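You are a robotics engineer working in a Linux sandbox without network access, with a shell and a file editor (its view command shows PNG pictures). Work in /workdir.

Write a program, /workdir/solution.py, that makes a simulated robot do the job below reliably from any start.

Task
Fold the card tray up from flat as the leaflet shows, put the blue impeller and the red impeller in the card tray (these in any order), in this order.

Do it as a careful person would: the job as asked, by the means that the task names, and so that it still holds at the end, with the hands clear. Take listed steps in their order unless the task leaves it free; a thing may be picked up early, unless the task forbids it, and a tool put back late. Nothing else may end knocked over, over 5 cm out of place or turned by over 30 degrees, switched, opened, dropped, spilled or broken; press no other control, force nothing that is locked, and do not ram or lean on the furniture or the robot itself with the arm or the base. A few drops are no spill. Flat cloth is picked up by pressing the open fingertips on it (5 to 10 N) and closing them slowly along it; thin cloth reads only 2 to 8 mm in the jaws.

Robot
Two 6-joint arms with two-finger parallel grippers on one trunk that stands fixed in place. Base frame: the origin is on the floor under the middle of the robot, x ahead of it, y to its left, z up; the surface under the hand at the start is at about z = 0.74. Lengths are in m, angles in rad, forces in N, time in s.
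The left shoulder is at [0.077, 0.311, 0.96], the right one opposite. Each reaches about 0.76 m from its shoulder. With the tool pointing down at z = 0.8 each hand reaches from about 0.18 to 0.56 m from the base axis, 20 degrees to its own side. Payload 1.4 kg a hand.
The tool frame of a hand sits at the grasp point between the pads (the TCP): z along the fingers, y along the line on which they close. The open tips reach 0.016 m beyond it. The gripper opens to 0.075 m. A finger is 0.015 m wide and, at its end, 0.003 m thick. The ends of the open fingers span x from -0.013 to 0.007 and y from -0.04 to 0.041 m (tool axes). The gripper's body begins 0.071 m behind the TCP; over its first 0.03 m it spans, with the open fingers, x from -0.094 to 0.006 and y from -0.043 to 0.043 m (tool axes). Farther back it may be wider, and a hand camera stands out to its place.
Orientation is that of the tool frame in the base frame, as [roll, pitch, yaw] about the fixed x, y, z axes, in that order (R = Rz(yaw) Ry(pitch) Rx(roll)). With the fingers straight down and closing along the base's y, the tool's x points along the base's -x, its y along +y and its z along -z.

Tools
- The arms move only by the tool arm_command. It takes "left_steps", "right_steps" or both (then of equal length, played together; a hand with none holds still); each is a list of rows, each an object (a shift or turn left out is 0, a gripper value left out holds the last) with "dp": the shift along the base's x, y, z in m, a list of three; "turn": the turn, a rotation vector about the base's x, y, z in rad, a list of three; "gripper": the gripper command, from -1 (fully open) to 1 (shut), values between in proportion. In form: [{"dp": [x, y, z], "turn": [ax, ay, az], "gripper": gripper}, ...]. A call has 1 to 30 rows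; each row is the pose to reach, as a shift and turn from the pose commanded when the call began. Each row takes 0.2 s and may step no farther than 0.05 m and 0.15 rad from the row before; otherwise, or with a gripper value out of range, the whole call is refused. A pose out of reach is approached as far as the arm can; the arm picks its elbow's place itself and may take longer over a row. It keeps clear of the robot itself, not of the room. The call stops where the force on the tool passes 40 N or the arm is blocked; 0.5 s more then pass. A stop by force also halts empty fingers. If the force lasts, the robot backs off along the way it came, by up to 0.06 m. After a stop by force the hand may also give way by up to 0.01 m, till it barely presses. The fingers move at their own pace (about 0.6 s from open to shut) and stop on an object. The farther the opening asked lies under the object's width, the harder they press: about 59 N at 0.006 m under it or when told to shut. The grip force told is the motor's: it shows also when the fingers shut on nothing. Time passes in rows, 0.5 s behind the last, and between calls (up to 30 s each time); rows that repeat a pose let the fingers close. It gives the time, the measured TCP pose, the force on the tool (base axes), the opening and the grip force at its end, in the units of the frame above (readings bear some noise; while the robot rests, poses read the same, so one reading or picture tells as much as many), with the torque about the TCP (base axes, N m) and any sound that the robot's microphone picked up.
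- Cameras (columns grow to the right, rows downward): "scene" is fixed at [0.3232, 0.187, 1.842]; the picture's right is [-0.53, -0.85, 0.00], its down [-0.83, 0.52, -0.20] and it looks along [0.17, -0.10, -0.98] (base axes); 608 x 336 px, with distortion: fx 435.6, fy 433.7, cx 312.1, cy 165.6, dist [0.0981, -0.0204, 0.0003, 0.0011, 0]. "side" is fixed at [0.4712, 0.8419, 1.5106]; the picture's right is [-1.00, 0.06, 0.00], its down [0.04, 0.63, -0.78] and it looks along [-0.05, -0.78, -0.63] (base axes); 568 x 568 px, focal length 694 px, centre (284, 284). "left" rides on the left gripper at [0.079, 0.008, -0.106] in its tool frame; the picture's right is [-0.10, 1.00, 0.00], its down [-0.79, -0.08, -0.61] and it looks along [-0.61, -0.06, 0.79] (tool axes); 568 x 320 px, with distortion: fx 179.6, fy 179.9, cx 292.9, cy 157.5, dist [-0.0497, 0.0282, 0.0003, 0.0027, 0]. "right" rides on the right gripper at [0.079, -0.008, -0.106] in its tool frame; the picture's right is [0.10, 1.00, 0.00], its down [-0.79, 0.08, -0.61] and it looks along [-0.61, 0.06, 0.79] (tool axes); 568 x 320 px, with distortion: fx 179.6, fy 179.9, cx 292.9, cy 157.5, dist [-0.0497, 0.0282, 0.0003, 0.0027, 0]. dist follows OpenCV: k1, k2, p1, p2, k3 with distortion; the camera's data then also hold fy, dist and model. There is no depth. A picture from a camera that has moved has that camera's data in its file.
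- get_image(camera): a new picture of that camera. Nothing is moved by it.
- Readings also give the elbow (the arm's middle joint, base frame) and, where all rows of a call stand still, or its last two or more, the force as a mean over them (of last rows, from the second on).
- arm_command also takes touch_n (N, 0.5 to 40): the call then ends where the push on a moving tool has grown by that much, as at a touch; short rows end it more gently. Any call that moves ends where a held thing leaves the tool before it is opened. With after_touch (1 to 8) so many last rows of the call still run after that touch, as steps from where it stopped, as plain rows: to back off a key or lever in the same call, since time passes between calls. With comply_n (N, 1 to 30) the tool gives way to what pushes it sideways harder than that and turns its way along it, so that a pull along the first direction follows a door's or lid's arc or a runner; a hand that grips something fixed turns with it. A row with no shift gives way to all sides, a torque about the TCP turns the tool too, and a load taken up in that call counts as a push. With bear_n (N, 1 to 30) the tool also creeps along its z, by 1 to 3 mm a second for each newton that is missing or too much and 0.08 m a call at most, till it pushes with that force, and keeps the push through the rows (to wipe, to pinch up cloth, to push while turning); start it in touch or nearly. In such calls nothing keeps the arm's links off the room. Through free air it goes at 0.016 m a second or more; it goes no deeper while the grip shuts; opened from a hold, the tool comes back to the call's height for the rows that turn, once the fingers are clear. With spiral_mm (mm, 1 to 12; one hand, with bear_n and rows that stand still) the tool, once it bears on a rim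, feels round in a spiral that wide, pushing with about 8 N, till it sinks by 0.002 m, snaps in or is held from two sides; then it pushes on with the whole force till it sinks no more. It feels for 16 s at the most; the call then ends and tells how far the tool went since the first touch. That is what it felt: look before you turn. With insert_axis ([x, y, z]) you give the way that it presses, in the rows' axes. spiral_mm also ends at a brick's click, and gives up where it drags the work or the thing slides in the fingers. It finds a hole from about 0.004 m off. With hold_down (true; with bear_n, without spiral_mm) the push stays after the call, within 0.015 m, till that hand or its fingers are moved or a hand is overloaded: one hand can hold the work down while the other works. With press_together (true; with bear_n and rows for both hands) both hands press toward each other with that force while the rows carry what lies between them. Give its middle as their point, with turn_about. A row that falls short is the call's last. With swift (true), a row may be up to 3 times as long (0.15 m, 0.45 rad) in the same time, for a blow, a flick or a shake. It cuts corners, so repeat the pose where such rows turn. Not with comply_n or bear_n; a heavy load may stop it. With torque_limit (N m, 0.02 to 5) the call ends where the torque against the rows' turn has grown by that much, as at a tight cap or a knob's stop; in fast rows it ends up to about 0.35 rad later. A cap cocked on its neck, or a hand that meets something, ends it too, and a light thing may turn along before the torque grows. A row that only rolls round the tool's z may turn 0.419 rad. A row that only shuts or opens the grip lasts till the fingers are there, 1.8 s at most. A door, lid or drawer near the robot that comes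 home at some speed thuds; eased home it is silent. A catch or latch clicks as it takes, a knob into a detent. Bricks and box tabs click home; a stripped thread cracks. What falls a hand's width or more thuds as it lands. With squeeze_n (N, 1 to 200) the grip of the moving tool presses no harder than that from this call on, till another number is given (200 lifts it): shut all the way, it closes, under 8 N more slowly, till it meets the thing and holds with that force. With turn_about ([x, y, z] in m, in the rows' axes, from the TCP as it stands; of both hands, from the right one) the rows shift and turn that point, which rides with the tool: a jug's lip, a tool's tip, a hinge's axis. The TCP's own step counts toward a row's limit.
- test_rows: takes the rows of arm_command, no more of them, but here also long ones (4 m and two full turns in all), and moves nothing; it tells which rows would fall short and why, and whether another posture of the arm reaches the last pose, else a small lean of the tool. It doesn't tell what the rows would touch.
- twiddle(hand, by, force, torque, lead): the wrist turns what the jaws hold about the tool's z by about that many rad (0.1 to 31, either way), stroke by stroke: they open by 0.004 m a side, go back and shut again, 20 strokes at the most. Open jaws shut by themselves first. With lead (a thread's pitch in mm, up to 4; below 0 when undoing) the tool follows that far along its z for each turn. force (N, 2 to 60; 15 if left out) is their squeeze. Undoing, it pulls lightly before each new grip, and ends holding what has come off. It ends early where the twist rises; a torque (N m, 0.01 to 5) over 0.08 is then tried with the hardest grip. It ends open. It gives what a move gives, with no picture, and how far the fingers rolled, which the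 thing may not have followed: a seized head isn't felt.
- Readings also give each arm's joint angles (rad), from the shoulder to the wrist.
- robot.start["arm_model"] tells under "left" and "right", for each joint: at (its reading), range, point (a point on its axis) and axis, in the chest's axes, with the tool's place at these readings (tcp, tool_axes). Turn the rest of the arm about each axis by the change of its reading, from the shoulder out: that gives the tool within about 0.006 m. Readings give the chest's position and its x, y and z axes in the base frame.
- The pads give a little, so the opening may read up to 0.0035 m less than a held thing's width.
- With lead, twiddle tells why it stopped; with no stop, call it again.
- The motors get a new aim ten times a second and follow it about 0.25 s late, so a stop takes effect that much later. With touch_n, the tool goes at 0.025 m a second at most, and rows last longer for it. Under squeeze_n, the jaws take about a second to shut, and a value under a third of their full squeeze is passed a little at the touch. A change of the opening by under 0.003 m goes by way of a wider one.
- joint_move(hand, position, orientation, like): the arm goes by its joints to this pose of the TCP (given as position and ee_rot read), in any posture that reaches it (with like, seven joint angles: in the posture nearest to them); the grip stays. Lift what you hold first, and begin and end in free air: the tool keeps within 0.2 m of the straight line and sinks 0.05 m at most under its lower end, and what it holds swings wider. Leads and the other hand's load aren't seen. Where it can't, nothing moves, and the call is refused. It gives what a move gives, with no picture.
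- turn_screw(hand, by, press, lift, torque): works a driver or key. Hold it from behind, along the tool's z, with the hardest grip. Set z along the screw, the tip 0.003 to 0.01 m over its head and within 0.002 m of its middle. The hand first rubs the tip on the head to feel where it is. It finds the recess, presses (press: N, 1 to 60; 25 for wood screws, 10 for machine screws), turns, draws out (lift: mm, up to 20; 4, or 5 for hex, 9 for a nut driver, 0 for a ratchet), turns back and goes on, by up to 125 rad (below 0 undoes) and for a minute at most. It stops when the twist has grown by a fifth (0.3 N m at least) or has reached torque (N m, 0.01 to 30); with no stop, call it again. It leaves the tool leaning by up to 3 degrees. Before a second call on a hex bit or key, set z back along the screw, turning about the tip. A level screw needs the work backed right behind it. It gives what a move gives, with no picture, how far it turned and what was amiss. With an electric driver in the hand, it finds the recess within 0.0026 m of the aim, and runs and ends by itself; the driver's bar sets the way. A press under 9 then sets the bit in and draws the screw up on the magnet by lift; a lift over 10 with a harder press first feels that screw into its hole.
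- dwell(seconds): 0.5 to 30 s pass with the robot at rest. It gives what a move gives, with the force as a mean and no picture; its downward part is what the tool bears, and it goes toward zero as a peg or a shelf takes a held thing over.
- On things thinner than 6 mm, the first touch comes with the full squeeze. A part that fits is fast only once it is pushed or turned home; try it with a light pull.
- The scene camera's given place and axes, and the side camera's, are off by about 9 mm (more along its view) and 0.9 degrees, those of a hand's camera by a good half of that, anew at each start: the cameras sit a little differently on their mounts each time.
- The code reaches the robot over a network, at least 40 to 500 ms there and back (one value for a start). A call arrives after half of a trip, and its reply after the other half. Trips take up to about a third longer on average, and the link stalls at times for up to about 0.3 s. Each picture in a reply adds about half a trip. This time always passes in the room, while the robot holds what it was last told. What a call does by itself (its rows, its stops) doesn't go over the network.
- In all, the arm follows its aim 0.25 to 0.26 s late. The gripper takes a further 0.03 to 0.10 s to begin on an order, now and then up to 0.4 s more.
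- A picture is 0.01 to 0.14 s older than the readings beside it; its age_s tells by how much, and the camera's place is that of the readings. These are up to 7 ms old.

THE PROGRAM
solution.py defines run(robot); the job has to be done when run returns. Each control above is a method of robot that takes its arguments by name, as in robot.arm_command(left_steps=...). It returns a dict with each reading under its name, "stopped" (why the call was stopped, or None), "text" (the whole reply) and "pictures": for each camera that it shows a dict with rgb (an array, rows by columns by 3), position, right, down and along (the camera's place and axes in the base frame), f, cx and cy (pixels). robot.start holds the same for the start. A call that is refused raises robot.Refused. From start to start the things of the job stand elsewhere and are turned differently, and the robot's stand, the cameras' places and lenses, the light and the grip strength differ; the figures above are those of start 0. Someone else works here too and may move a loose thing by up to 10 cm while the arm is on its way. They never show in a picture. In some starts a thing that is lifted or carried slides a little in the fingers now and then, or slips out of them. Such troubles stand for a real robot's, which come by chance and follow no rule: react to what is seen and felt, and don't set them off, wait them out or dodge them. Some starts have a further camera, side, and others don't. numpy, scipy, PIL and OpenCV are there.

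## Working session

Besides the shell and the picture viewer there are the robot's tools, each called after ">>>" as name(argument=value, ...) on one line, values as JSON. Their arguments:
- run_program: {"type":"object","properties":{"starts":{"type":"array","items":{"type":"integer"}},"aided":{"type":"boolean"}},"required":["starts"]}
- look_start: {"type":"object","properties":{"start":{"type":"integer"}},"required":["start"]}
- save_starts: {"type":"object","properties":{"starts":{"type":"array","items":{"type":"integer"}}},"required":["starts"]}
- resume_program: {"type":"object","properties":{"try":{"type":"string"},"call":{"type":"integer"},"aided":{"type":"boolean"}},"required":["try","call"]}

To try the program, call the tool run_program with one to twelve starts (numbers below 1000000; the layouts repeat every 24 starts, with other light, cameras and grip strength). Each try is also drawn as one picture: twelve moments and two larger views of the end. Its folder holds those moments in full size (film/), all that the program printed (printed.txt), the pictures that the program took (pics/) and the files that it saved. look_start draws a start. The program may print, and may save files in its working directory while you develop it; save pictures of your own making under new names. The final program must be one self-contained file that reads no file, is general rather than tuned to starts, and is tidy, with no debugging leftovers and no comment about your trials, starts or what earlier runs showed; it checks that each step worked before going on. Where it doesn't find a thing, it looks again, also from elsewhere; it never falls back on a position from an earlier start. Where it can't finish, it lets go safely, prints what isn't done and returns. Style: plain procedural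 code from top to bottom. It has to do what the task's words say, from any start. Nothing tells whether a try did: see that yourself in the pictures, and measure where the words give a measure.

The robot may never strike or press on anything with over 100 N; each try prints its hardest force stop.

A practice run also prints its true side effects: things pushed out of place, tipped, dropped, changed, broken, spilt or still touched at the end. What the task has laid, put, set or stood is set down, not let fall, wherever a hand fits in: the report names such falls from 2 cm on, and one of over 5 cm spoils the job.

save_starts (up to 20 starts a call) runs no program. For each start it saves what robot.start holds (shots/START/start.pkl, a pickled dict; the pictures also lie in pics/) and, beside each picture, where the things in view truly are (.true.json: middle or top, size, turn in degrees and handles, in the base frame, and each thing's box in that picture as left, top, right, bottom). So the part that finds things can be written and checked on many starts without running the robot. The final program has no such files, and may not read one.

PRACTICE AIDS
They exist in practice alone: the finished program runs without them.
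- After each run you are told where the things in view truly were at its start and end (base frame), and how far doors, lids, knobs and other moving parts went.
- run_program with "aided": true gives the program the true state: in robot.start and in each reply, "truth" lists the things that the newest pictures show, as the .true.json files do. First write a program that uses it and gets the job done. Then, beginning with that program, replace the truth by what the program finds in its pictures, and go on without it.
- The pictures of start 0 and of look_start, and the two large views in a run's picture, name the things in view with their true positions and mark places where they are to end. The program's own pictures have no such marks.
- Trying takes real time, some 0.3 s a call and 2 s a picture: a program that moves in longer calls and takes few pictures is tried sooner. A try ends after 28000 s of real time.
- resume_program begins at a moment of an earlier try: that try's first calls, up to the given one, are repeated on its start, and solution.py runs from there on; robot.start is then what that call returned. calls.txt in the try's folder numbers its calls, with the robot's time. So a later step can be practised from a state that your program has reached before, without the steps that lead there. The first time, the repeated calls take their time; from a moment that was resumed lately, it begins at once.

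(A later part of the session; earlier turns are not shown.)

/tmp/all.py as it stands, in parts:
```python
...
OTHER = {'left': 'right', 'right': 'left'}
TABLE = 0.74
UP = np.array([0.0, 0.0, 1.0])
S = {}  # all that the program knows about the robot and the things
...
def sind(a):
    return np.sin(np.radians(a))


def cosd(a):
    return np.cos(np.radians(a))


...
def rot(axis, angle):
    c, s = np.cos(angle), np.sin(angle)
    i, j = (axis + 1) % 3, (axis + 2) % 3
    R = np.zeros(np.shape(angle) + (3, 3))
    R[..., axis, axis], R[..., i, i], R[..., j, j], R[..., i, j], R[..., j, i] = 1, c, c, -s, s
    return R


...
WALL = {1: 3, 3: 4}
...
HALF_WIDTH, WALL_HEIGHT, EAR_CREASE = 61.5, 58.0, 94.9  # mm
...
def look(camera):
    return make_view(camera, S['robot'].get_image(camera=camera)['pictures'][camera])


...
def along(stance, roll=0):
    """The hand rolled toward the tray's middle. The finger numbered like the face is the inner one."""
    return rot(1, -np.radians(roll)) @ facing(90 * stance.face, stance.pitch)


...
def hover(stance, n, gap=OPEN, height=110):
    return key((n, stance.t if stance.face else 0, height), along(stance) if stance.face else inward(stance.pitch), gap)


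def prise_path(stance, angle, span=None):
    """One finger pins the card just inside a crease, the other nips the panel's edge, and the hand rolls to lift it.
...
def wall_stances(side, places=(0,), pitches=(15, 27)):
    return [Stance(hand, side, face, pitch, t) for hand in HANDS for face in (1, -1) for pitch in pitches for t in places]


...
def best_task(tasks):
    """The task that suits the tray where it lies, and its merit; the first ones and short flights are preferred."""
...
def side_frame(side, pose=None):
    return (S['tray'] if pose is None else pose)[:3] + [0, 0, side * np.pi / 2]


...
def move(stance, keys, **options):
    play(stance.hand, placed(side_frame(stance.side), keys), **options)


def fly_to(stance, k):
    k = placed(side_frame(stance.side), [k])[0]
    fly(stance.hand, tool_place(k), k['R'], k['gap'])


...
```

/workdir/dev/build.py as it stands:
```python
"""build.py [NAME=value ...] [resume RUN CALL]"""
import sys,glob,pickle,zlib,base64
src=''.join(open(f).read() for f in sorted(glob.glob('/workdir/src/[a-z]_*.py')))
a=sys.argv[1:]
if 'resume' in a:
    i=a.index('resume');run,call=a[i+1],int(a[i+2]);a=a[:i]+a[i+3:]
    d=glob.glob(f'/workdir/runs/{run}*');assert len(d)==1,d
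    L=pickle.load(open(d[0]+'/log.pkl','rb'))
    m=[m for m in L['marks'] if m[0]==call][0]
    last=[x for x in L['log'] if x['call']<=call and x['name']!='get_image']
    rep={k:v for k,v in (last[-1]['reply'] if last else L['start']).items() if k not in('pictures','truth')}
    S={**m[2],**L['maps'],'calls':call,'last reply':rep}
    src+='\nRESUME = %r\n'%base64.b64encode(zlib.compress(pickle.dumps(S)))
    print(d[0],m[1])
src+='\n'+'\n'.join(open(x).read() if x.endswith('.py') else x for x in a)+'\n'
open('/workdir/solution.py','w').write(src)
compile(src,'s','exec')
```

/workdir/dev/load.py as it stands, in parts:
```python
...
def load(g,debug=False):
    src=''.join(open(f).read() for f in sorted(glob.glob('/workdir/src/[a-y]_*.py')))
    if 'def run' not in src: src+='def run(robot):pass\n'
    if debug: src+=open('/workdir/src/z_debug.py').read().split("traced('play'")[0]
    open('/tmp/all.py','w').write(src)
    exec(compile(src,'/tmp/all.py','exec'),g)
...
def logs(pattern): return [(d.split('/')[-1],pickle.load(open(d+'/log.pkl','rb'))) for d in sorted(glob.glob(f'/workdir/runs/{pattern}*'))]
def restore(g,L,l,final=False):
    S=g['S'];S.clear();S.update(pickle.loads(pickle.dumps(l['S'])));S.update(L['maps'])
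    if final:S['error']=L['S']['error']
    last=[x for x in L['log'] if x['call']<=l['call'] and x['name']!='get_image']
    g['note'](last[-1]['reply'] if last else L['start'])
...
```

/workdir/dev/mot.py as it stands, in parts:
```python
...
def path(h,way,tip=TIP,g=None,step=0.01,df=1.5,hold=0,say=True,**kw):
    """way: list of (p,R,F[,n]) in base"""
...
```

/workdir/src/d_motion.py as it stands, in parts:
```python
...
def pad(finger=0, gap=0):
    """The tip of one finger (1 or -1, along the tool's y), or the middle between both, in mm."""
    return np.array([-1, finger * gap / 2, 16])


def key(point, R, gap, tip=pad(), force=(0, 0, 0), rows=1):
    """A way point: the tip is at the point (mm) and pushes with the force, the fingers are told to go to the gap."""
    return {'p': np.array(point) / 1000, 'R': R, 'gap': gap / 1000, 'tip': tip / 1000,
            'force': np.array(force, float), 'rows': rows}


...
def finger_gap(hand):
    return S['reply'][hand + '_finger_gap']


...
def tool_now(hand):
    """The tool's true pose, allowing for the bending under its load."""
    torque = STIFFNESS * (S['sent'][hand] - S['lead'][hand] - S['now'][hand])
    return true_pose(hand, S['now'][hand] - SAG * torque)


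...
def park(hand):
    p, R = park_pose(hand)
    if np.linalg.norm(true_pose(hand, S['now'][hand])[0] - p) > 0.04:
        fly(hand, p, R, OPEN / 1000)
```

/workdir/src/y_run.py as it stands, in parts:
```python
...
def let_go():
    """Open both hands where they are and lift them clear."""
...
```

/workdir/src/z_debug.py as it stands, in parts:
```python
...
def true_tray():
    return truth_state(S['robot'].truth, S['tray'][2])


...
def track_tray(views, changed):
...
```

```bash
cd /workdir && cat > dev/an1.py <<'E'
import sys;sys.path.insert(0,'dev')
from load import *
load(globals())
for name,L in logs(sys.argv[1]):
    print(name)
    log=L['log']
    for i,l in enumerate(log):
        if l['name']=='arm_command' and l['kw'].get('squeeze_n',200)<30:
            h='left' if 'left_steps' in l['kw'] else 'right';out=[]
            for j in (i-1,i,i+1):
                m=log[j]
                if m['name']!='arm_command':continue
                restore(globals(),L,m);s=log[j+1]['S'];S['sent']=s['sent'];
                p,R=tool_now(h)
                o=np.sign((R[:,1]@(p-[*S['tray'][:2],TABLE])))
                out.append('roll %4.1f F %s'%(np.degrees(np.arcsin(o*R[2,1])),np.round(np.array(m['reply'][h+'_ft_force'])@np.array([o*R[:,1],np.cross(UP,o*R[:,1]),UP]).T).astype(int)))
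                if m['reply']['stopped']:break
            print(l['call'],h[0],'P%3.0f'%-np.degrees(np.arcsin(R[2,0])),' | '.join(out),log[i+1]['reply'][h+'_finger_force'],'STOP' if l['reply']['stopped'] else '')
E
python3 dev/an1.py 038; cat runs/038_start3/calls.txt | sed -n 30,48p | cut -c1-200
```

```text
038_start10
37 l P 14 roll -2.7 F [-3  0 23] | roll -2.3 F [0 0 5] 0.0 STOP
43 l P -1 roll -2.4 F [-2 -1 22] | roll -2.4 F [-1  1  0] 0.1 STOP
49 l P  5 roll -2.7 F [-4  0 22] | roll -2.4 F [ 4 -1 24] | roll  9.5 F [ 8 -1 22] 9.5 
59 l P 26 roll -2.9 F [-10   2  25] | roll -1.4 F [ 1  0 22] | roll 10.3 F [ 4  1 21] 8.1 
67 l P 13 roll -3.4 F [-11   1  23] | roll -2.0 F [ 1 -1 21] | roll -1.6 F [-5  2  0] 2.0 
74 l P 14 roll -3.7 F [-11   1  24] | roll -1.9 F [ 2  0 21] | roll  9.7 F [ 5 -2 22] 10.6 
82 l P 14 roll -2.5 F [-9  2 22] | roll -1.6 F [ 2 -1 22] | roll 10.2 F [ 4  0 20] 8.9 
90 l P -1 roll -2.5 F [-5  1 24] | roll -2.5 F [ 2 -2 23] | roll  9.2 F [ 8 -1 22] 14.7 
98 l P-11 roll -2.1 F [-2 -1 22] | roll -2.1 F [ 0  0 23] | roll  9.2 F [ 7 -2 22] 11.4 
106 l P  1 roll -2.5 F [-6  1 24] | roll -2.6 F [ 2  0 23] | roll  9.2 F [ 8  0 22] 13.1 
114 l P 14 roll -2.6 F [-3  0 16] | roll -2.2 F [ 3  0 16] | roll  9.4 F [ 7 -1 16] 5.1 
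122 l P 14 roll -2.6 F [-5 -1 23] | roll -2.1 F [ 0 -1  4] 0.1 STOP
038_start17
37 l P 15 roll -2.0 F [-3  0 22] | roll -1.8 F [1 0 5] 0.0 STOP
43 l P -1 roll -2.2 F [-5  1 22] | roll -2.1 F [0 1 1] 0.0 STOP
49 l P  5 roll -2.1 F [-5  0 21] | roll -1.9 F [ 1  1 23] | roll  9.6 F [ 8  0 22] 10.3 
57 l P 27 roll -1.8 F [-4  0 23] | roll -1.9 F [0 0 3] 0.1 STOP
63 l P 14 roll -2.0 F [-3  0 22] | roll -1.7 F [ 2  0 24] | roll  9.6 F [ 7  0 23] 8.0 
73 l P 14 roll -2.0 F [-4 -1 22] | roll -1.9 F [ 1  0 22] | roll  9.7 F [ 7  0 22] 11.3 
81 l P 13 roll -2.0 F [-4  0 22] | roll -1.4 F [ 2  0 24] | roll  9.8 F [ 6 -1 22] 10.0 
89 l P -1 roll -2.1 F [-5  0 24] | roll -1.8 F [ 3 -1 22] | roll  9.6 F [ 8 -1 22] 12.0 
99 r P-11 roll -1.7 F [-4  1 22] | roll -1.7 F [ 1  1 22] | roll  9.1 F [ 7  2 21] 7.8 
109 r P  3 roll -2.5 F [-1  4 21] | roll -2.4 F [ 1  1 17] | roll  8.7 F [ 5  2 18] 13.4 
117 r P 15 roll -2.7 F [-2  0 12] | roll -2.2 F [ 2  1 11] | roll 10.2 F [3 1 9] 0.0 
125 r P 16 roll -2.2 F [-2  2 20] | roll -1.9 F [ 3  2 19] | roll  9.2 F [ 6  2 18] 10.6 
038_start3
37 l P 16 roll -2.2 F [-6  2 19] | roll -1.5 F [ 1  1 20] | roll 10.1 F [ 4  0 20] 8.9 
45 l P  1 roll -2.4 F [-6 -1 19] | roll -1.5 F [-1  1 21] | roll 10.2 F [ 4  1 20] 0.1 
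53 l P  7 roll -2.5 F [-6  1 17] | roll -1.7 F [ 1  1 20] | roll 10.3 F [ 5  0 20] 10.4 
61 l P 27 roll -1.8 F [-5  2 19] | roll -1.3 F [ 0 -1 23] | roll 10.5 F [ 5  1 20] 9.6 
69 l P 15 roll -2.2 F [-6  1 19] | roll -1.4 F [ 1  0 20] | roll -1.0 F [0 0 3] 3.2 
76 l P 15 roll -2.0 F [-5  1 19] | roll -1.5 F [ 0  0 21] | roll 10.8 F [ 5  1 20] 9.4 
84 l P 15 roll -2.1 F [-6  1 18] | roll -1.5 F [ 0  1 20] | roll  9.4 F [ 4  0 20] 8.9 
92 l P  1 roll -2.4 F [-6 -1 19] | roll -1.9 F [ 0  0 20] | roll 10.9 F [ 1  0 20] 0.1 
100 l P -9 roll -2.3 F [-5  2 20] | roll -1.8 F [ 1  0 22] | roll  9.8 F [ 1  0 20] 0.0 
108 l P  3 roll -2.2 F [-6  1 17] | roll -1.8 F [-1  0  1] 0.1 STOP
114 l P 16 roll -2.4 F [-3  1 13] | roll -1.5 F [ 3  1 14] | roll 10.6 F [ 4  0 13] 0.1 
122 l P 15 roll -2.1 F [-7  0 19] | roll -1.1 F [ 0  0 21] | roll 10.5 F [ 4  0 19] 9.9 
30 52.7 s get_image
31 57.3 s arm_command
32 57.4 s get_image
33 57.9 s get_image
34 63.9 s arm_command
35 64.0 s get_image
36 66.8 s arm_command
37 68.2 s arm_command
38 69.5 s arm_command
39 71.1 s dwell
40 72.8 s dwell
41 75.0 s arm_command
42 76.2 s arm_command
43 76.4 s get_image
44 79.1 s arm_command
45 80.4 s arm_command
46 81.8 s arm_command
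47 83.4 s dwell
48 85.1 s dwell
```

```bash
cd /workdir && cat > dev/x2.py <<'E'
def attempt(c, full=False, sides=(1, 3)):
    tasks = []
    for side in sides:
        for st in wall_stances(side, (0, 45, -45), (c['pitch'],)):
            press, _, lift, _ = prise_path(st, 0)
            top = {**lift[-1], 'R': along(st, 45 if full else 12)}
            tasks.append((st, [hover(st, 80, height=70), press[-1], top]))
    task, merit = best_task(tasks)
    if merit < -0.003:
        return 'unreachable'
    st = task[0]; h = st.hand; face = st.face; N = c['N']
    park(OTHER[h]); fly_to(st, hover(st, 80, height=70))
    S['tray'] = track_tray([look(h)], ())
    a0 = np.degrees(true_tray()[WALL[st.side]])
    edge = HALF_WIDTH + 58 * cosd(a0) + 1.5 * sind(a0)
    def outer(n, height, roll, apart, gap, force=(0, 0, 0), share=1, rows=1):
        R = along(st, roll)
        return key([n, st.t, height] + R[:, 1] * face * apart * (1 - share), R, gap, pad(face, apart * (1 - 2 * share)), force, rows)
    if c['mode'] == 'nip':
        n, sh = edge + 5, c['share']
        move(st, [outer(n, 12 + a0, -3, 75, 75), outer(n, 0, -3, 75, 75, rows=2), outer(n, 0, -3, 75, 75, (0, 0, -N), sh, 3)])
        move(st, [outer(n, 0, -3, 70, 55, (0, 0, -N), sh, 3)], squeeze_n=c['sq'])
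    else:
        sh = c['share']
        move(st, [outer(edge + 8, 12 + a0, -7, 72, 72), outer(edge + 8, 0, -7, 72, 72, rows=2), outer(edge + 6, 0, -7, 72, 72, (-1.5, 0, -3), rows=2),
                  outer(edge - 4, 0, -7, 72, 72, (-3, 0, -3), rows=3), outer(edge - 4, 0, -3, 72, 72, (-2, 0, -N), sh, 3)])
        move(st, [outer(edge - 4, 0, -3, 71, 55, (-2, 0, -N), sh, 3)], squeeze_n=c['sq'])
    g = finger_gap(h) * 1000
    p, R = tool_now(h)
    fr = side_frame(st.side)
    n, t, z = (p + R @ pad(face, g) / 1000 - [fr[0], fr[1], TABLE + S['height error'][h]]) @ rot(2, fr[2]) * 1000
    roll = -np.degrees(np.arcsin(face * R[2, 1]))
    state = lambda: '%.0f/%.0f/%.0f' % (np.degrees(true_tray()[WALL[st.side]]), finger_gap(h) * 1000, S['reply'][h + '_finger_force'])
    out = [state()]
    def pin(height, roll, gap=50, force=(-c['fx'], 0, -N), rows=1):
        return key((n, st.t, height), along(st, roll), gap, pad(face, g), force, rows)
    if full:
        move(st, [pin(3, r) for r in (1, 5, 10, 15, 20)]); out.append(state())
        move(st, [pin(3, r) for r in (25, 30, 35, 40, 45, 45, 45)]); out.append(state())
        move(st, [pin(5, 30, 75, (0, 0, 0), 2), pin(40, 0, 75, (0, 0, 0))], squeeze_n=200); out.append(state())
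    else:
        move(st, [pin(3, r) for r in (1, 5, 8)]); out.append(state())
        move(st, [pin(3, -3, rows=2), pin(5, -3, 75, (0, 0, 0), 2), pin(28, 0, 75, (0, 0, 0))], squeeze_n=200)
    return '%s%d%+d n%.0f z%.0f r%.1f ' % (h[0], st.side, face, n, z, roll) + ' '.join(out)


def work():
    base = dict(sq=9, N=16, share=0.4, fx=3)
    def go(c, *a):
        try:
            print(c['mode'], c['pitch'], attempt(c, *a))
        except Trouble as t:
            print(c['mode'], c['pitch'], str(t)[:50]); let_go()
    for side in (1, 3):
        for pitch in (0, 15, 27):
            for mode in ('nip', 'push'):
                go({**base, 'mode': mode, 'pitch': pitch}, False, (side,))
    for side, mode in ((3, 'push'), (3, 'nip'), (1, 'nip'), (1, 'push')):
        go({**base, 'mode': mode, 'pitch': 15}, True, (side,))
E
python3 dev/build.py dev/x2.py
```

```text
(no output)
```

>>> run_program(starts=[17,3,8], aided=true)

```text
start 17: the program ran to its end; ended at 243 s after 137 calls; force stops 1, the hardest at 40 N; side effects: none; picture: runs/039_start17/film.png
truly, at the start (base frame, m): card tray middle [0.395, -0.074, 0.741], turned -111.0 degrees; blue impeller middle [0.283, -0.308, 0.763], turned 122.0 degrees; card tray inside top [0.399, -0.076, 0.743], turned -111.0 degrees; red impeller middle [0.581, 0.302, 0.763], turned 15.0 degrees; card tray right wall top middle [0.339, -0.224, 0.741], turned to 0.0 degrees (shut 90.0, open 0.0); card tray right outer wall middle [0.351, -0.194, 0.741], turned to 0.0 degrees (shut 90.0, open 0.0); card tray right inner wall middle [0.328, -0.254, 0.741], turned to 0.0 degrees (shut 90.0, open 0.0); card tray right front ear middle [0.269, -0.158, 0.741], turned to 0.0 degrees (shut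 90.0, open 0.0); card tray right back ear middle [0.436, -0.22, 0.741], turned to 0.0 degrees (shut 90.0, open 0.0); card tray front wall middle [0.311, -0.043, 0.741], turned to 0.0 degrees (shut 90.0, open 0.0); card tray back wall middle [0.48, -0.106, 0.741], turned to 0.0 degrees (shut 90.0, open 0.0); card tray left outer wall middle [0.44, 0.045, 0.741], turned to 0.0 degrees (shut 90.0, open 0.0); card tray left front ear middle [0.355, 0.071, 0.741], turned to 0.0 degrees (shut 90.0, open 0.0); card tray left back ear middle [0.522, 0.009, 0.741], turned to 0.0 degrees (shut 90.0, open 0.0); leaflet middle [0.673, -0.277, 0.873], turned -138.0 degrees; card tray left wall top middle [0.452, 0.075, 0.741], turned to 0.0 degrees (shut 90.0, open 0.0)
truly, at the end (base frame, m): card tray middle [0.403, -0.083, 0.741], turned -110.0 degrees; blue impeller middle [0.283, -0.308, 0.763], turned 122.0 degrees; card tray inside top [0.407, -0.084, 0.743], turned -110.0 degrees; red impeller middle [0.581, 0.302, 0.763], turned 15.0 degrees; card tray right inner wall middle [0.337, -0.263, 0.742], turned to -0.1 degrees (shut 90.0, open 0.0); card tray right wall top middle [0.348, -0.233, 0.742], turned to -0.1 degrees (shut 90.0, open 0.0); card tray right front ear middle [0.28, -0.168, 0.754], turned to 0.2 degrees (shut 90.0, open 0.0); card tray right outer wall middle [0.359, -0.203, 0.742], turned to 0.3 degrees (shut 90.0, open 0.0); card tray right back ear middle [0.443, -0.228, 0.752], turned to 0.8 degrees (shut 90.0, open 0.0)
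truly, parts that move: card tray right wall top turns from 90 (shut) to 0 (open) degrees: 0 at the start, -0.1 to 0 on the way, -0.1 at the end; card tray right outer wall turns from 90 (shut) to 0 (open) degrees: 0 at the start, 0 to 0.4 on the way, 0.3 at the end; card tray right inner wall turns from 90 (shut) to 0 (open) degrees: 0 at the start, -0.1 to 0 on the way, -0.1 at the end; card tray right front ear turns from 90 (shut) to 0 (open) degrees: 0 at the start, 0 to 0.4 on the way, 0.2 at the end; card tray right back ear turns from 90 (shut) to 0 (open) degrees: 0 at the start, 0 to 0.9 on the way, 0.8 at the end; card tray front wall turns from 90 (shut) to 0 (open) degrees: 0 at the start, -0.1 to 58.9 on the way, 26.2 at the end; card tray back wall turns from 90 (shut) to 0 (open) degrees: 0 at the start, -0.1 to 49.4 on the way, 21.1 at the end; card tray left outer wall turns from 90 (shut) to 0 (open) degrees: 0 at the start, 0 to 0.8 on the way, 0.2 at the end
nip 0 l1+1 n61 z6 r-2.4 0/63/13 10/60/10
push 0 l1+1 n57 z5 r-1.2 0/64/6 10/63/10
nip 15 l1+1 n62 z7 r-2.5 0/62/10 10/58/5
push 15 l1+1 n56 z6 r-1.3 0/64/11 10/64/10
nip 27 l1+1 n60 z8 r-2.6 0/63/8 11/60/5
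push 27 l1+1 n55 z6 r-1.5 0/63/8 10/63/6
nip 0 r3+1 n60 z1 r-3.1 0/62/4 11/60/7
push 0 r3+1 n49 z2 r-1.9 1/67/12 12/67/9
nip 15 r3+1 n59 z3 r-2.8 0/63/10 1/51/0
push 15 stopped in row 4 (right hand): the force on the to
nip 27 r3+1 n59 z4 r-2.6 0/62/7 10/59/6
push 27 r3+1 n51 z5 r-1.7 0/68/10 11/68/8
push 15 r3+1 n49 z3 r-1.9 -0/70/8 3/50/0 3/49/0 3/75/0
nip 15 r3+1 n60 z3 r-2.6 3/62/8 26/58/8 49/54/10 21/75/0
nip 15 r1-1 n63 z5 r-2.2 0/62/6 22/57/9 17/49/0 17/75/0
push 15 r1-1 n55 z4 r-1.8 17/63/8 35/53/15 59/53/8 26/75/0
t 243 0 {}

start 3: the program ran to its end; ended at 245 s after 135 calls; force stops 0; side effects: none; picture: runs/039_start3/film.png
truly, at the start (base frame, m): card tray middle [0.434, -0.007, 0.741], turned 45.0 degrees; blue impeller middle [0.337, -0.393, 0.763], turned -112.0 degrees; card tray inside top [0.431, -0.004, 0.743], turned 45.0 degrees; red impeller middle [0.66, 0.321, 0.763], turned 128.0 degrees; card tray left inner wall middle [0.299, -0.143, 0.741], turned to 0.0 degrees (shut 90.0, open 0.0); card tray left wall top middle [0.321, -0.121, 0.741], turned to 0.0 degrees (shut 90.0, open 0.0); card tray left outer wall middle [0.344, -0.098, 0.741], turned to 0.0 degrees (shut 90.0, open 0.0); card tray left front ear middle [0.411, -0.157, 0.741], turned to 0.0 degrees (shut 90.0, open 0.0); card tray left back ear middle [0.284, -0.031, 0.741], turned to 0.0 degrees (shut 90.0, open 0.0); card tray front wall middle [0.498, -0.071, 0.741], turned to 0.0 degrees (shut 90.0, open 0.0); card tray back wall middle [0.369, 0.057, 0.741], turned to 0.0 degrees (shut 90.0, open 0.0); card tray right outer wall middle [0.523, 0.084, 0.741], turned to 0.0 degrees (shut 90.0, open 0.0); leaflet middle [0.646, -0.318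, 0.873], turned -135.0 degrees; card tray right front ear middle [0.583, 0.017, 0.741], turned to 0.0 degrees (shut 90.0, open 0.0); card tray right back ear middle [0.456, 0.143, 0.741], turned to 0.0 degrees (shut 90.0, open 0.0); card tray right wall top middle [0.546, 0.107, 0.741], turned to 0.0 degrees (shut 90.0, open 0.0)
truly, at the end (base frame, m): card tray middle [0.412, 0.017, 0.741], turned 44.0 degrees; blue impeller middle [0.337, -0.393, 0.763], turned -112.0 degrees; card tray inside top [0.409, 0.019, 0.743], turned 44.0 degrees; red impeller middle [0.66, 0.321, 0.763], turned 128.0 degrees; card tray right back ear middle [0.44, 0.163, 0.756], turned to 0.3 degrees (shut 90.0, open 0.0); card tray left inner wall middle [0.275, -0.117, 0.742], turned to -0.0 degrees (shut 90.0, open 0.0); card tray left front ear middle [0.384, -0.13, 0.756], turned to 0.3 degrees (shut 90.0, open 0.0)
truly, parts that move: card tray left inner wall turns from 90 (shut) to 0 (open) degrees: 0 at the start, 0 to 0 on the way, -0 at the end; card tray left wall top turns from 90 (shut) to 0 (open) degrees: 0 at the start, 0 to 0 on the way, -0 at the end; card tray left outer wall turns from 90 (shut) to 0 (open) degrees: 0 at the start, 0 to 0.6 on the way, 0.2 at the end; card tray left front ear turns from 90 (shut) to 0 (open) degrees: 0 at the start, 0 to 0.3 on the way, 0.3 at the end; card tray left back ear turns from 90 (shut) to 0 (open) degrees: 0 at the start, 0 to 0.3 on the way, 0.3 at the end; card tray front wall turns from 90 (shut) to 0 (open) degrees: 0 at the start, -0.2 to 64.9 on the way, 31.3 at the end; card tray back wall turns from 90 (shut) to 0 (open) degrees: 0 at the start, -0.1 to 64.6 on the way, 30.9 at the end; card tray right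 outer wall turns from 90 (shut) to 0 (open) degrees: 0 at the start, 0 to 0.3 on the way, 0.3 at the end
nip 0 l1+1 n60 z2 r-2.7 0/63/7 0/52/0
push 0 l1+1 n55 z2 r-1.0 0/65/13 0/50/0
nip 15 l1+1 n62 z4 r-2.5 0/62/4 10/58/10
push 15 l1+1 n54 z3 r-1.2 0/65/12 0/49/0
nip 27 l1+1 n63 z4 r-2.4 0/61/5 10/57/8
push 27 l1+1 n57 z3 r-0.7 0/63/13 1/50/0
nip 0 r3+1 n58 z7 r-2.8 0/63/5 10/61/6
push 0 r3+1 n52 z8 r-2.6 0/65/5 0/50/0
nip 15 r3+1 n58 z9 r-2.6 0/63/10 10/58/10
push 15 r3+1 n54 z10 r-2.4 0/61/10 10/60/8
nip 27 r3+1 n62 z11 r-2.7 0/60/8 9/54/7
push 27 r3+1 n53 z12 r-2.4 0/62/10 10/62/6
push 15 r3+1 n52 z10 r-2.5 0/63/7 23/60/8 17/48/0 17/75/0
nip 15 r3+1 n60 z10 r-2.9 17/60/3 38/53/10 65/51/6 31/75/0
nip 15 r1-1 n63 z13 r-1.8 0/63/8 21/59/8 17/48/0 17/75/0
push 15 r1-1 n52 z13 r-1.4 17/68/6 42/60/7 65/51/10 31/75/0
t 245 0 {}

start 8: the program ran to its end; ended at 267 s after 136 calls; force stops 1, the hardest at 40 N; side effects: none; picture: runs/039_start8/film.png
truly, at the start (base frame, m): card tray middle [0.421, -0.155, 0.741], turned 23.0 degrees; blue impeller middle [0.351, -0.408, 0.763], turned -153.0 degrees; card tray inside top [0.419, -0.151, 0.743], turned 23.0 degrees; red impeller middle [0.594, 0.25, 0.763], turned -162.0 degrees; card tray left wall top middle [0.274, -0.218, 0.741], turned to 0.0 degrees (shut 90.0, open 0.0); card tray left front ear middle [0.344, -0.285, 0.741], turned to 0.0 degrees (shut 90.0, open 0.0); card tray left inner wall middle [0.245, -0.23, 0.741], turned to 0.0 degrees (shut 90.0, open 0.0); card tray left outer wall middle [0.304, -0.205, 0.741], turned to 0.0 degrees (shut 90.0, open 0.0); card tray left back ear middle [0.273, -0.121, 0.741], turned to 0.0 degrees (shut 90.0, open 0.0); card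 tray front wall middle [0.457, -0.238, 0.741], turned to 0.0 degrees (shut 90.0, open 0.0); card tray back wall middle [0.385, -0.072, 0.741], turned to 0.0 degrees (shut 90.0, open 0.0); card tray right front ear middle [0.569, -0.189, 0.741], turned to 0.0 degrees (shut 90.0, open 0.0); card tray right outer wall middle [0.538, -0.105, 0.741], turned to 0.0 degrees (shut 90.0, open 0.0); card tray right back ear middle [0.498, -0.025, 0.741], turned to 0.0 degrees (shut 90.0, open 0.0); card tray right wall top middle [0.568, -0.092, 0.741], turned to 0.0 degrees (shut 90.0, open 0.0); card tray right inner wall middle [0.597, -0.079, 0.741], turned to 0.0 degrees (shut 90.0, open 0.0)
truly, at the end (base frame, m): card tray middle [0.423, -0.146, 0.741], turned 22.0 degrees; blue impeller middle [0.351, -0.408, 0.763], turned -153.0 degrees; card tray inside top [0.422, -0.142, 0.743], turned 22.0 degrees; red impeller middle [0.594, 0.25, 0.763], turned -162.0 degrees; card tray left front ear middle [0.343, -0.274, 0.75], turned to 0.4 degrees (shut 90.0, open 0.0); card tray left inner wall middle [0.246, -0.219, 0.742], turned to -0.1 degrees (shut 90.0, open 0.0); card tray left wall top middle [0.275, -0.207, 0.742], turned to -0.0 degrees (shut 90.0, open 0.0); card tray left outer wall middle [0.305, -0.194, 0.742], turned to 0.4 degrees (shut 90.0, open 0.0); card tray front wall middle [0.457, -0.229, 0.751], turned to 18.4 degrees (shut 90.0, open 0.0); card tray left back ear middle [0.278, -0.113, 0.756], turned to 0.2 degrees (shut 90.0, open 0.0)
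truly, parts that move: card tray left wall top turns from 90 (shut) to 0 (open) degrees: 0 at the start, -0.1 to 0 on the way, -0 at the end; card tray left front ear turns from 90 (shut) to 0 (open) degrees: 0 at the start, 0 to 0.4 on the way, 0.4 at the end; card tray left inner wall turns from 90 (shut) to 0 (open) degrees: 0 at the start, -0.1 to 0 on the way, -0.1 at the end; card tray left outer wall turns from 90 (shut) to 0 (open) degrees: 0 at the start, 0 to 0.4 on the way, 0.4 at the end; card tray left back ear turns from 90 (shut) to 0 (open) degrees: 0 at the start, 0 to 0.3 on the way, 0.2 at the end; card tray front wall turns from 90 (shut) to 0 (open) degrees: 0 at the start, -0.1 to 46.1 on the way, 18.4 at the end; card tray back wall turns from 90 (shut) to 0 (open) degrees: 0 at the start, -0.1 to 65 on the way, 30.7 at the end; card tray right front ear turns from 90 (shut) to 0 (open) degrees: 0 at the start, 0 to 0.6 on the way, 0.6 at the end
nip 0 r1-1 n60 z4 r-2.4 0/62/5 1/50/0
push 0 r1-1 n52 z5 r-1.9 0/68/7 0/55/0
nip 15 r1-1 n61 z7 r-2.2 0/63/6 9/60/8
push 15 r1-1 n52 z6 r-1.5 0/68/6 0/51/0
nip 27 r1-1 n60 z8 r-1.9 0/64/8 10/61/5
push 27 stopped in row 2 (right hand): the force on the to
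nip 0 r3+1 n59 z3 r-2.6 0/63/9 10/59/10
push 0 r3+1 n47 z3 r-2.0 -0/71/8 11/70/6
nip 15 r3+1 n60 z4 r-2.3 0/64/12 10/60/7
push 15 r3+1 n52 z5 r-1.9 0/66/7 11/62/10
nip 27 r3+1 n62 z6 r-2.3 0/60/7 10/56/9
push 27 r3+1 n55 z7 r-2.0 0/63/11 10/62/9
push 15 r3+1 n53 z5 r-1.9 0/64/6 0/52/0 0/48/0 0/75/0
nip 15 r3+1 n62 z4 r-2.3 0/61/6 22/57/6 46/54/6 18/75/0
nip 15 r1-1 n64 z6 r-2.2 0/60/7 22/55/6 47/54/7 19/75/0
push 15 r1-1 n52 z6 r-1.6 19/65/9 44/61/4 65/51/9 31/75/0
t 266 0 {}
```

```bash
cd /workdir && ls && wc -l src/*.py dev/*.py && cat src/a_kin.py
```

```text
dev
mont.py
pics
runs
shots
solution.py
src
start0
v
   165 src/a_kin.py
   274 src/b_card.py
   124 src/c_map.py
   197 src/d_motion.py
   178 src/e_look.py
   145 src/f_paths.py
   155 src/g_plan.py
   250 src/h_job.py
   137 src/i_impeller.py
    83 src/y_run.py
   182 src/z_debug.py
    18 dev/an1.py
    37 dev/base.py
    17 dev/build.py
    16 dev/cal1.py
    30 dev/cal2.py
    24 dev/e1.py
    26 dev/e10.py
    25 dev/e11.py
    16 dev/e12.py
    13 dev/e13.py
    13 dev/e14.py
    23 dev/e15.py
    47 dev/e2.py
    24 dev/e3.py
    22 dev/e4.py
    24 dev/e5.py
    36 dev/e6.py
    29 dev/e7.py
    35 dev/e8.py
    32 dev/e9.py
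    19 dev/fr.py
    12 dev/fr2.py
     3 dev/job_cal.py
    19 dev/job_drag.py
    29 dev/k0.py
    40 dev/kin.py
    26 dev/load.py
    15 dev/mk.py
    21 dev/mock.py
   187 dev/mot.py
    14 dev/p1.py
    13 dev/rect.py
   216 dev/sk.py
    15 dev/t_fing.py
    32 dev/t_fing2.py
    27 dev/t_map.py
    57 dev/t_plan.py
    11 dev/t_views.py
    23 dev/topdown.py
    54 dev/vis0.py
    35 dev/x1.py
    59 dev/x2.py
  3324 total
"""Fold the card tray as the leaflet shows, then put both impellers into it.

Lengths are in metres and angles in radians, except in the hand paths, which
are written in millimetres and degrees in the frame of one side of the tray.
"""
import collections
import itertools
import re

import cv2
import numpy as np
from scipy.ndimage import map_coordinates
from scipy.optimize import least_squares
from scipy.spatial.transform import Rotation

HANDS = ('left', 'right')
COLOURS = ('blue', 'red')
OTHER = {'left': 'right', 'right': 'left'}
TABLE = 0.74
UP = np.array([0.0, 0.0, 1.0])

S = {}  # all that the program knows about the robot and the things


class Trouble(Exception):
    """A step did not go as it should."""


# ---------------------------------------------------------------- the arms

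SHOULDER = {'left': np.array([0.06, 0.3, 0.96]), 'right': np.array([0.06, -0.3, 0.96])}
UPPER_ARM, FOREARM, FOREARM_BEND = 0.264, np.hypot(0.245, 0.06), np.arctan2(0.06, 0.245)
LINKS = np.array([[0, 0, 0], [0.02, 0, 0], [0, 0, 0.264], [0.245, 0, 0.06], [0, 0, -0.074], [0, 0, 0]])
AXES = (2, 1, 1, 1, 0, 2)
ZERO = np.array([0, 0, np.pi / 2, np.pi / 2, 0, 0])
WRIST = np.array([-0.044, 0, -0.1663])  # in the tool frame
DOWN = np.diag([-1.0, 1.0, -1.0])
LOW = np.array([-2.5, -1.5359, 0.0349, -1.5359, -1.5359, -2.0595])
HIGH = np.array([2.5, 2.0595, 3.0543, 1.5359, 1.5359, 2.0595])
STIFFNESS = np.array([80, 80, 80, 10, 10, 10.0])
STICTION = np.array([0.005, 0.015, 0.010, 0.009, 0.008, 0.008])
SAG = np.array([0, 0.0007, 0.0003, 0.009, 0.009, 0])  # bending that the motors don't read, rad per N m
MASSES = ((1, (0, 0, 0.13), 1.47), (2, (0.12, 0, 0.055), 0.98), (3, (0, 0, -0.05), 0.47),
          (4, (0, 0, -0.01), 0.4), (5, (0, 0, -0.07), 0.7))
# Errors of an arm: joint offsets, place of its foot, shift and turn of its camera, share of sag.
ARM_ERROR = np.array([0.02] * 3 + [0.035] * 3 + [0.003] * 3 + [0.004] * 3 + [0.008] * 3 + [0.3])


def sind(a):
    return np.sin(np.radians(a))


def cosd(a):
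    return np.cos(np.radians(a))


def unit(v):
    return v / (np.linalg.norm(v, axis=-1, keepdims=True) + 1e-12)


def rot(axis, angle):
    c, s = np.cos(angle), np.sin(angle)
    i, j = (axis + 1) % 3, (axis + 2) % 3
    R = np.zeros(np.shape(angle) + (3, 3))
    R[..., axis, axis], R[..., i, i], R[..., j, j], R[..., i, j], R[..., j, i] = 1, c, c, -s, s
    return R


def turn(vector):
    return Rotation.from_rotvec(vector).as_matrix()


def turn_between(R0, R1):
    return Rotation.from_matrix(R1 @ np.swapaxes(R0, -1, -2)).as_rotvec()


def apply(R, v):
    return (R @ np.asarray(v, float)[..., None])[..., 0]


def facing(yaw, pitch, roll=0):
    """Fingers down, the hand heading along yaw with its tips pitched ahead (degrees)."""
    return rot(2, np.radians(yaw)) @ rot(1, -np.radians(pitch)) @ rot(0, np.radians(roll)) @ DOWN


def links(hand, q):
    """Place and axes of each joint, and last of the tool."""
    p, R, frames = SHOULDER[hand], np.eye(3), []
    for j in range(6):
        p = p + R @ LINKS[j]
        R = R @ rot(AXES[j], q[..., j] - ZERO[j])
        frames.append((p, R))
    return frames + [(p - R @ DOWN @ WRIST, R @ DOWN)]


def solve(hand, p, R):
    """Joint angles for a tool pose, and the length that the arm has to spare."""
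    w = p + R @ WRIST - SHOULDER[hand]
    yaw = np.arctan2(w[..., 1], w[..., 0])
    M = rot(2, -yaw) @ R @ DOWN
    pitch = np.arctan2(M[..., 0, 2], M[..., 2, 2])
    r = np.hypot(w[..., 0], w[..., 1]) - 0.02 + 0.074 * np.sin(pitch)
    z = w[..., 2] + 0.074 * np.cos(pitch)
    d = np.hypot(r, z)
    lift = np.arctan2(r, z) - np.arccos(np.clip((UPPER_ARM**2 + d * d - FOREARM**2) / (2 * UPPER_ARM * d), -1, 1))
    elbow = np.arccos(np.clip((d * d - UPPER_ARM**2 - FOREARM**2) / (2 * UPPER_ARM * FOREARM), -1, 1)) + FOREARM_BEND
    q = [yaw, lift, elbow, pitch - lift - elbow + np.pi,
         -np.arcsin(np.clip(M[..., 1, 2], -1, 1)), np.arctan2(M[..., 1, 0], M[..., 1, 1])]
    return np.stack(q, -1), UPPER_ARM + FOREARM - d


def jacobian(hand, q, tip):
    frames = links(hand, q)
    point = frames[6][0] + frames[6][1] @ tip
    return np.array([np.cross(R[:, axis], point - p) for (p, R), axis in zip(frames, AXES)]).T


def joint_error(hand, q, error):
    """How far the joints truly stand from their readings."""
    frames = links(hand, q)
    weight = np.zeros(q.shape)
    for link, centre, mass in MASSES:
        for j in range(1, min(link, 4) + 1):
            lever = frames[link][0] + frames[link][1] @ centre - frames[j][0]
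            axis = frames[j][1][..., AXES[j]]
            weight[..., j] += 9.81 * mass * (axis[..., 1] * lever[..., 0] - axis[..., 0] * lever[..., 1])
    return error[:6] + (1 + error[15]) * SAG * weight


def true_pose(hand, q, error=None):
    error = S['error'][hand] if error is None else error
    p, R = links(hand, q + joint_error(hand, q, error))[6]
    return p + error[6:9], R


def true_joints(hand, p, R):
    """The readings at which the tool truly has this pose."""
    error = S['error'][hand]
    q, spare = solve(hand, p - error[6:9], R)
    q = q - joint_error(hand, q, error)
    if np.any(spare < 0) or np.any(q < LOW) or np.any(q > HIGH):
        raise Trouble(f'the {hand} hand cannot reach there')
    return q


def read_pose(hand, reply):
    return np.array(reply[hand + '_position']), Rotation.from_euler('xyz', reply[hand + '_ee_rot']).as_matrix()


def hand_balls(p, R, gap):
    """Balls that cover a hand: their middles and radii."""
    balls = np.array([[-2, 0, 10, 7], [-2, 0, 10, 7], [-20, 6, -30, 22], [-20, -6, -30, 22],
                      [-84, 36, -83, 14], [-84, -36, -83, 14], [-4, 36, -83, 14], [-4, -36, -83, 14],
                      [82, 0, -110, 20], [-44, 0, -120, 42], [-44, 0, -180, 45]]) / 1000
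    opening = np.multiply.outer(gap, np.outer([0.5, -0.5, 0.5, -0.5] + [0] * 7, [0, 1, 0]))
    return p[..., None, :] + (balls[:, :3] + opening) @ np.swapaxes(R, -1, -2), balls[:, 3]


def arm_balls(hand, q, gap):
    frames = links(hand, q)
    middles, radii = hand_balls(*true_pose(hand, q), gap)
    arm = np.concatenate([np.linspace(frames[j][0], frames[j + 1][0], n) for j, n in ((1, 7), (2, 7), (3, 2))])
    return np.concatenate([middles, arm]), np.concatenate([radii, np.full(len(arm), 0.05)])
```

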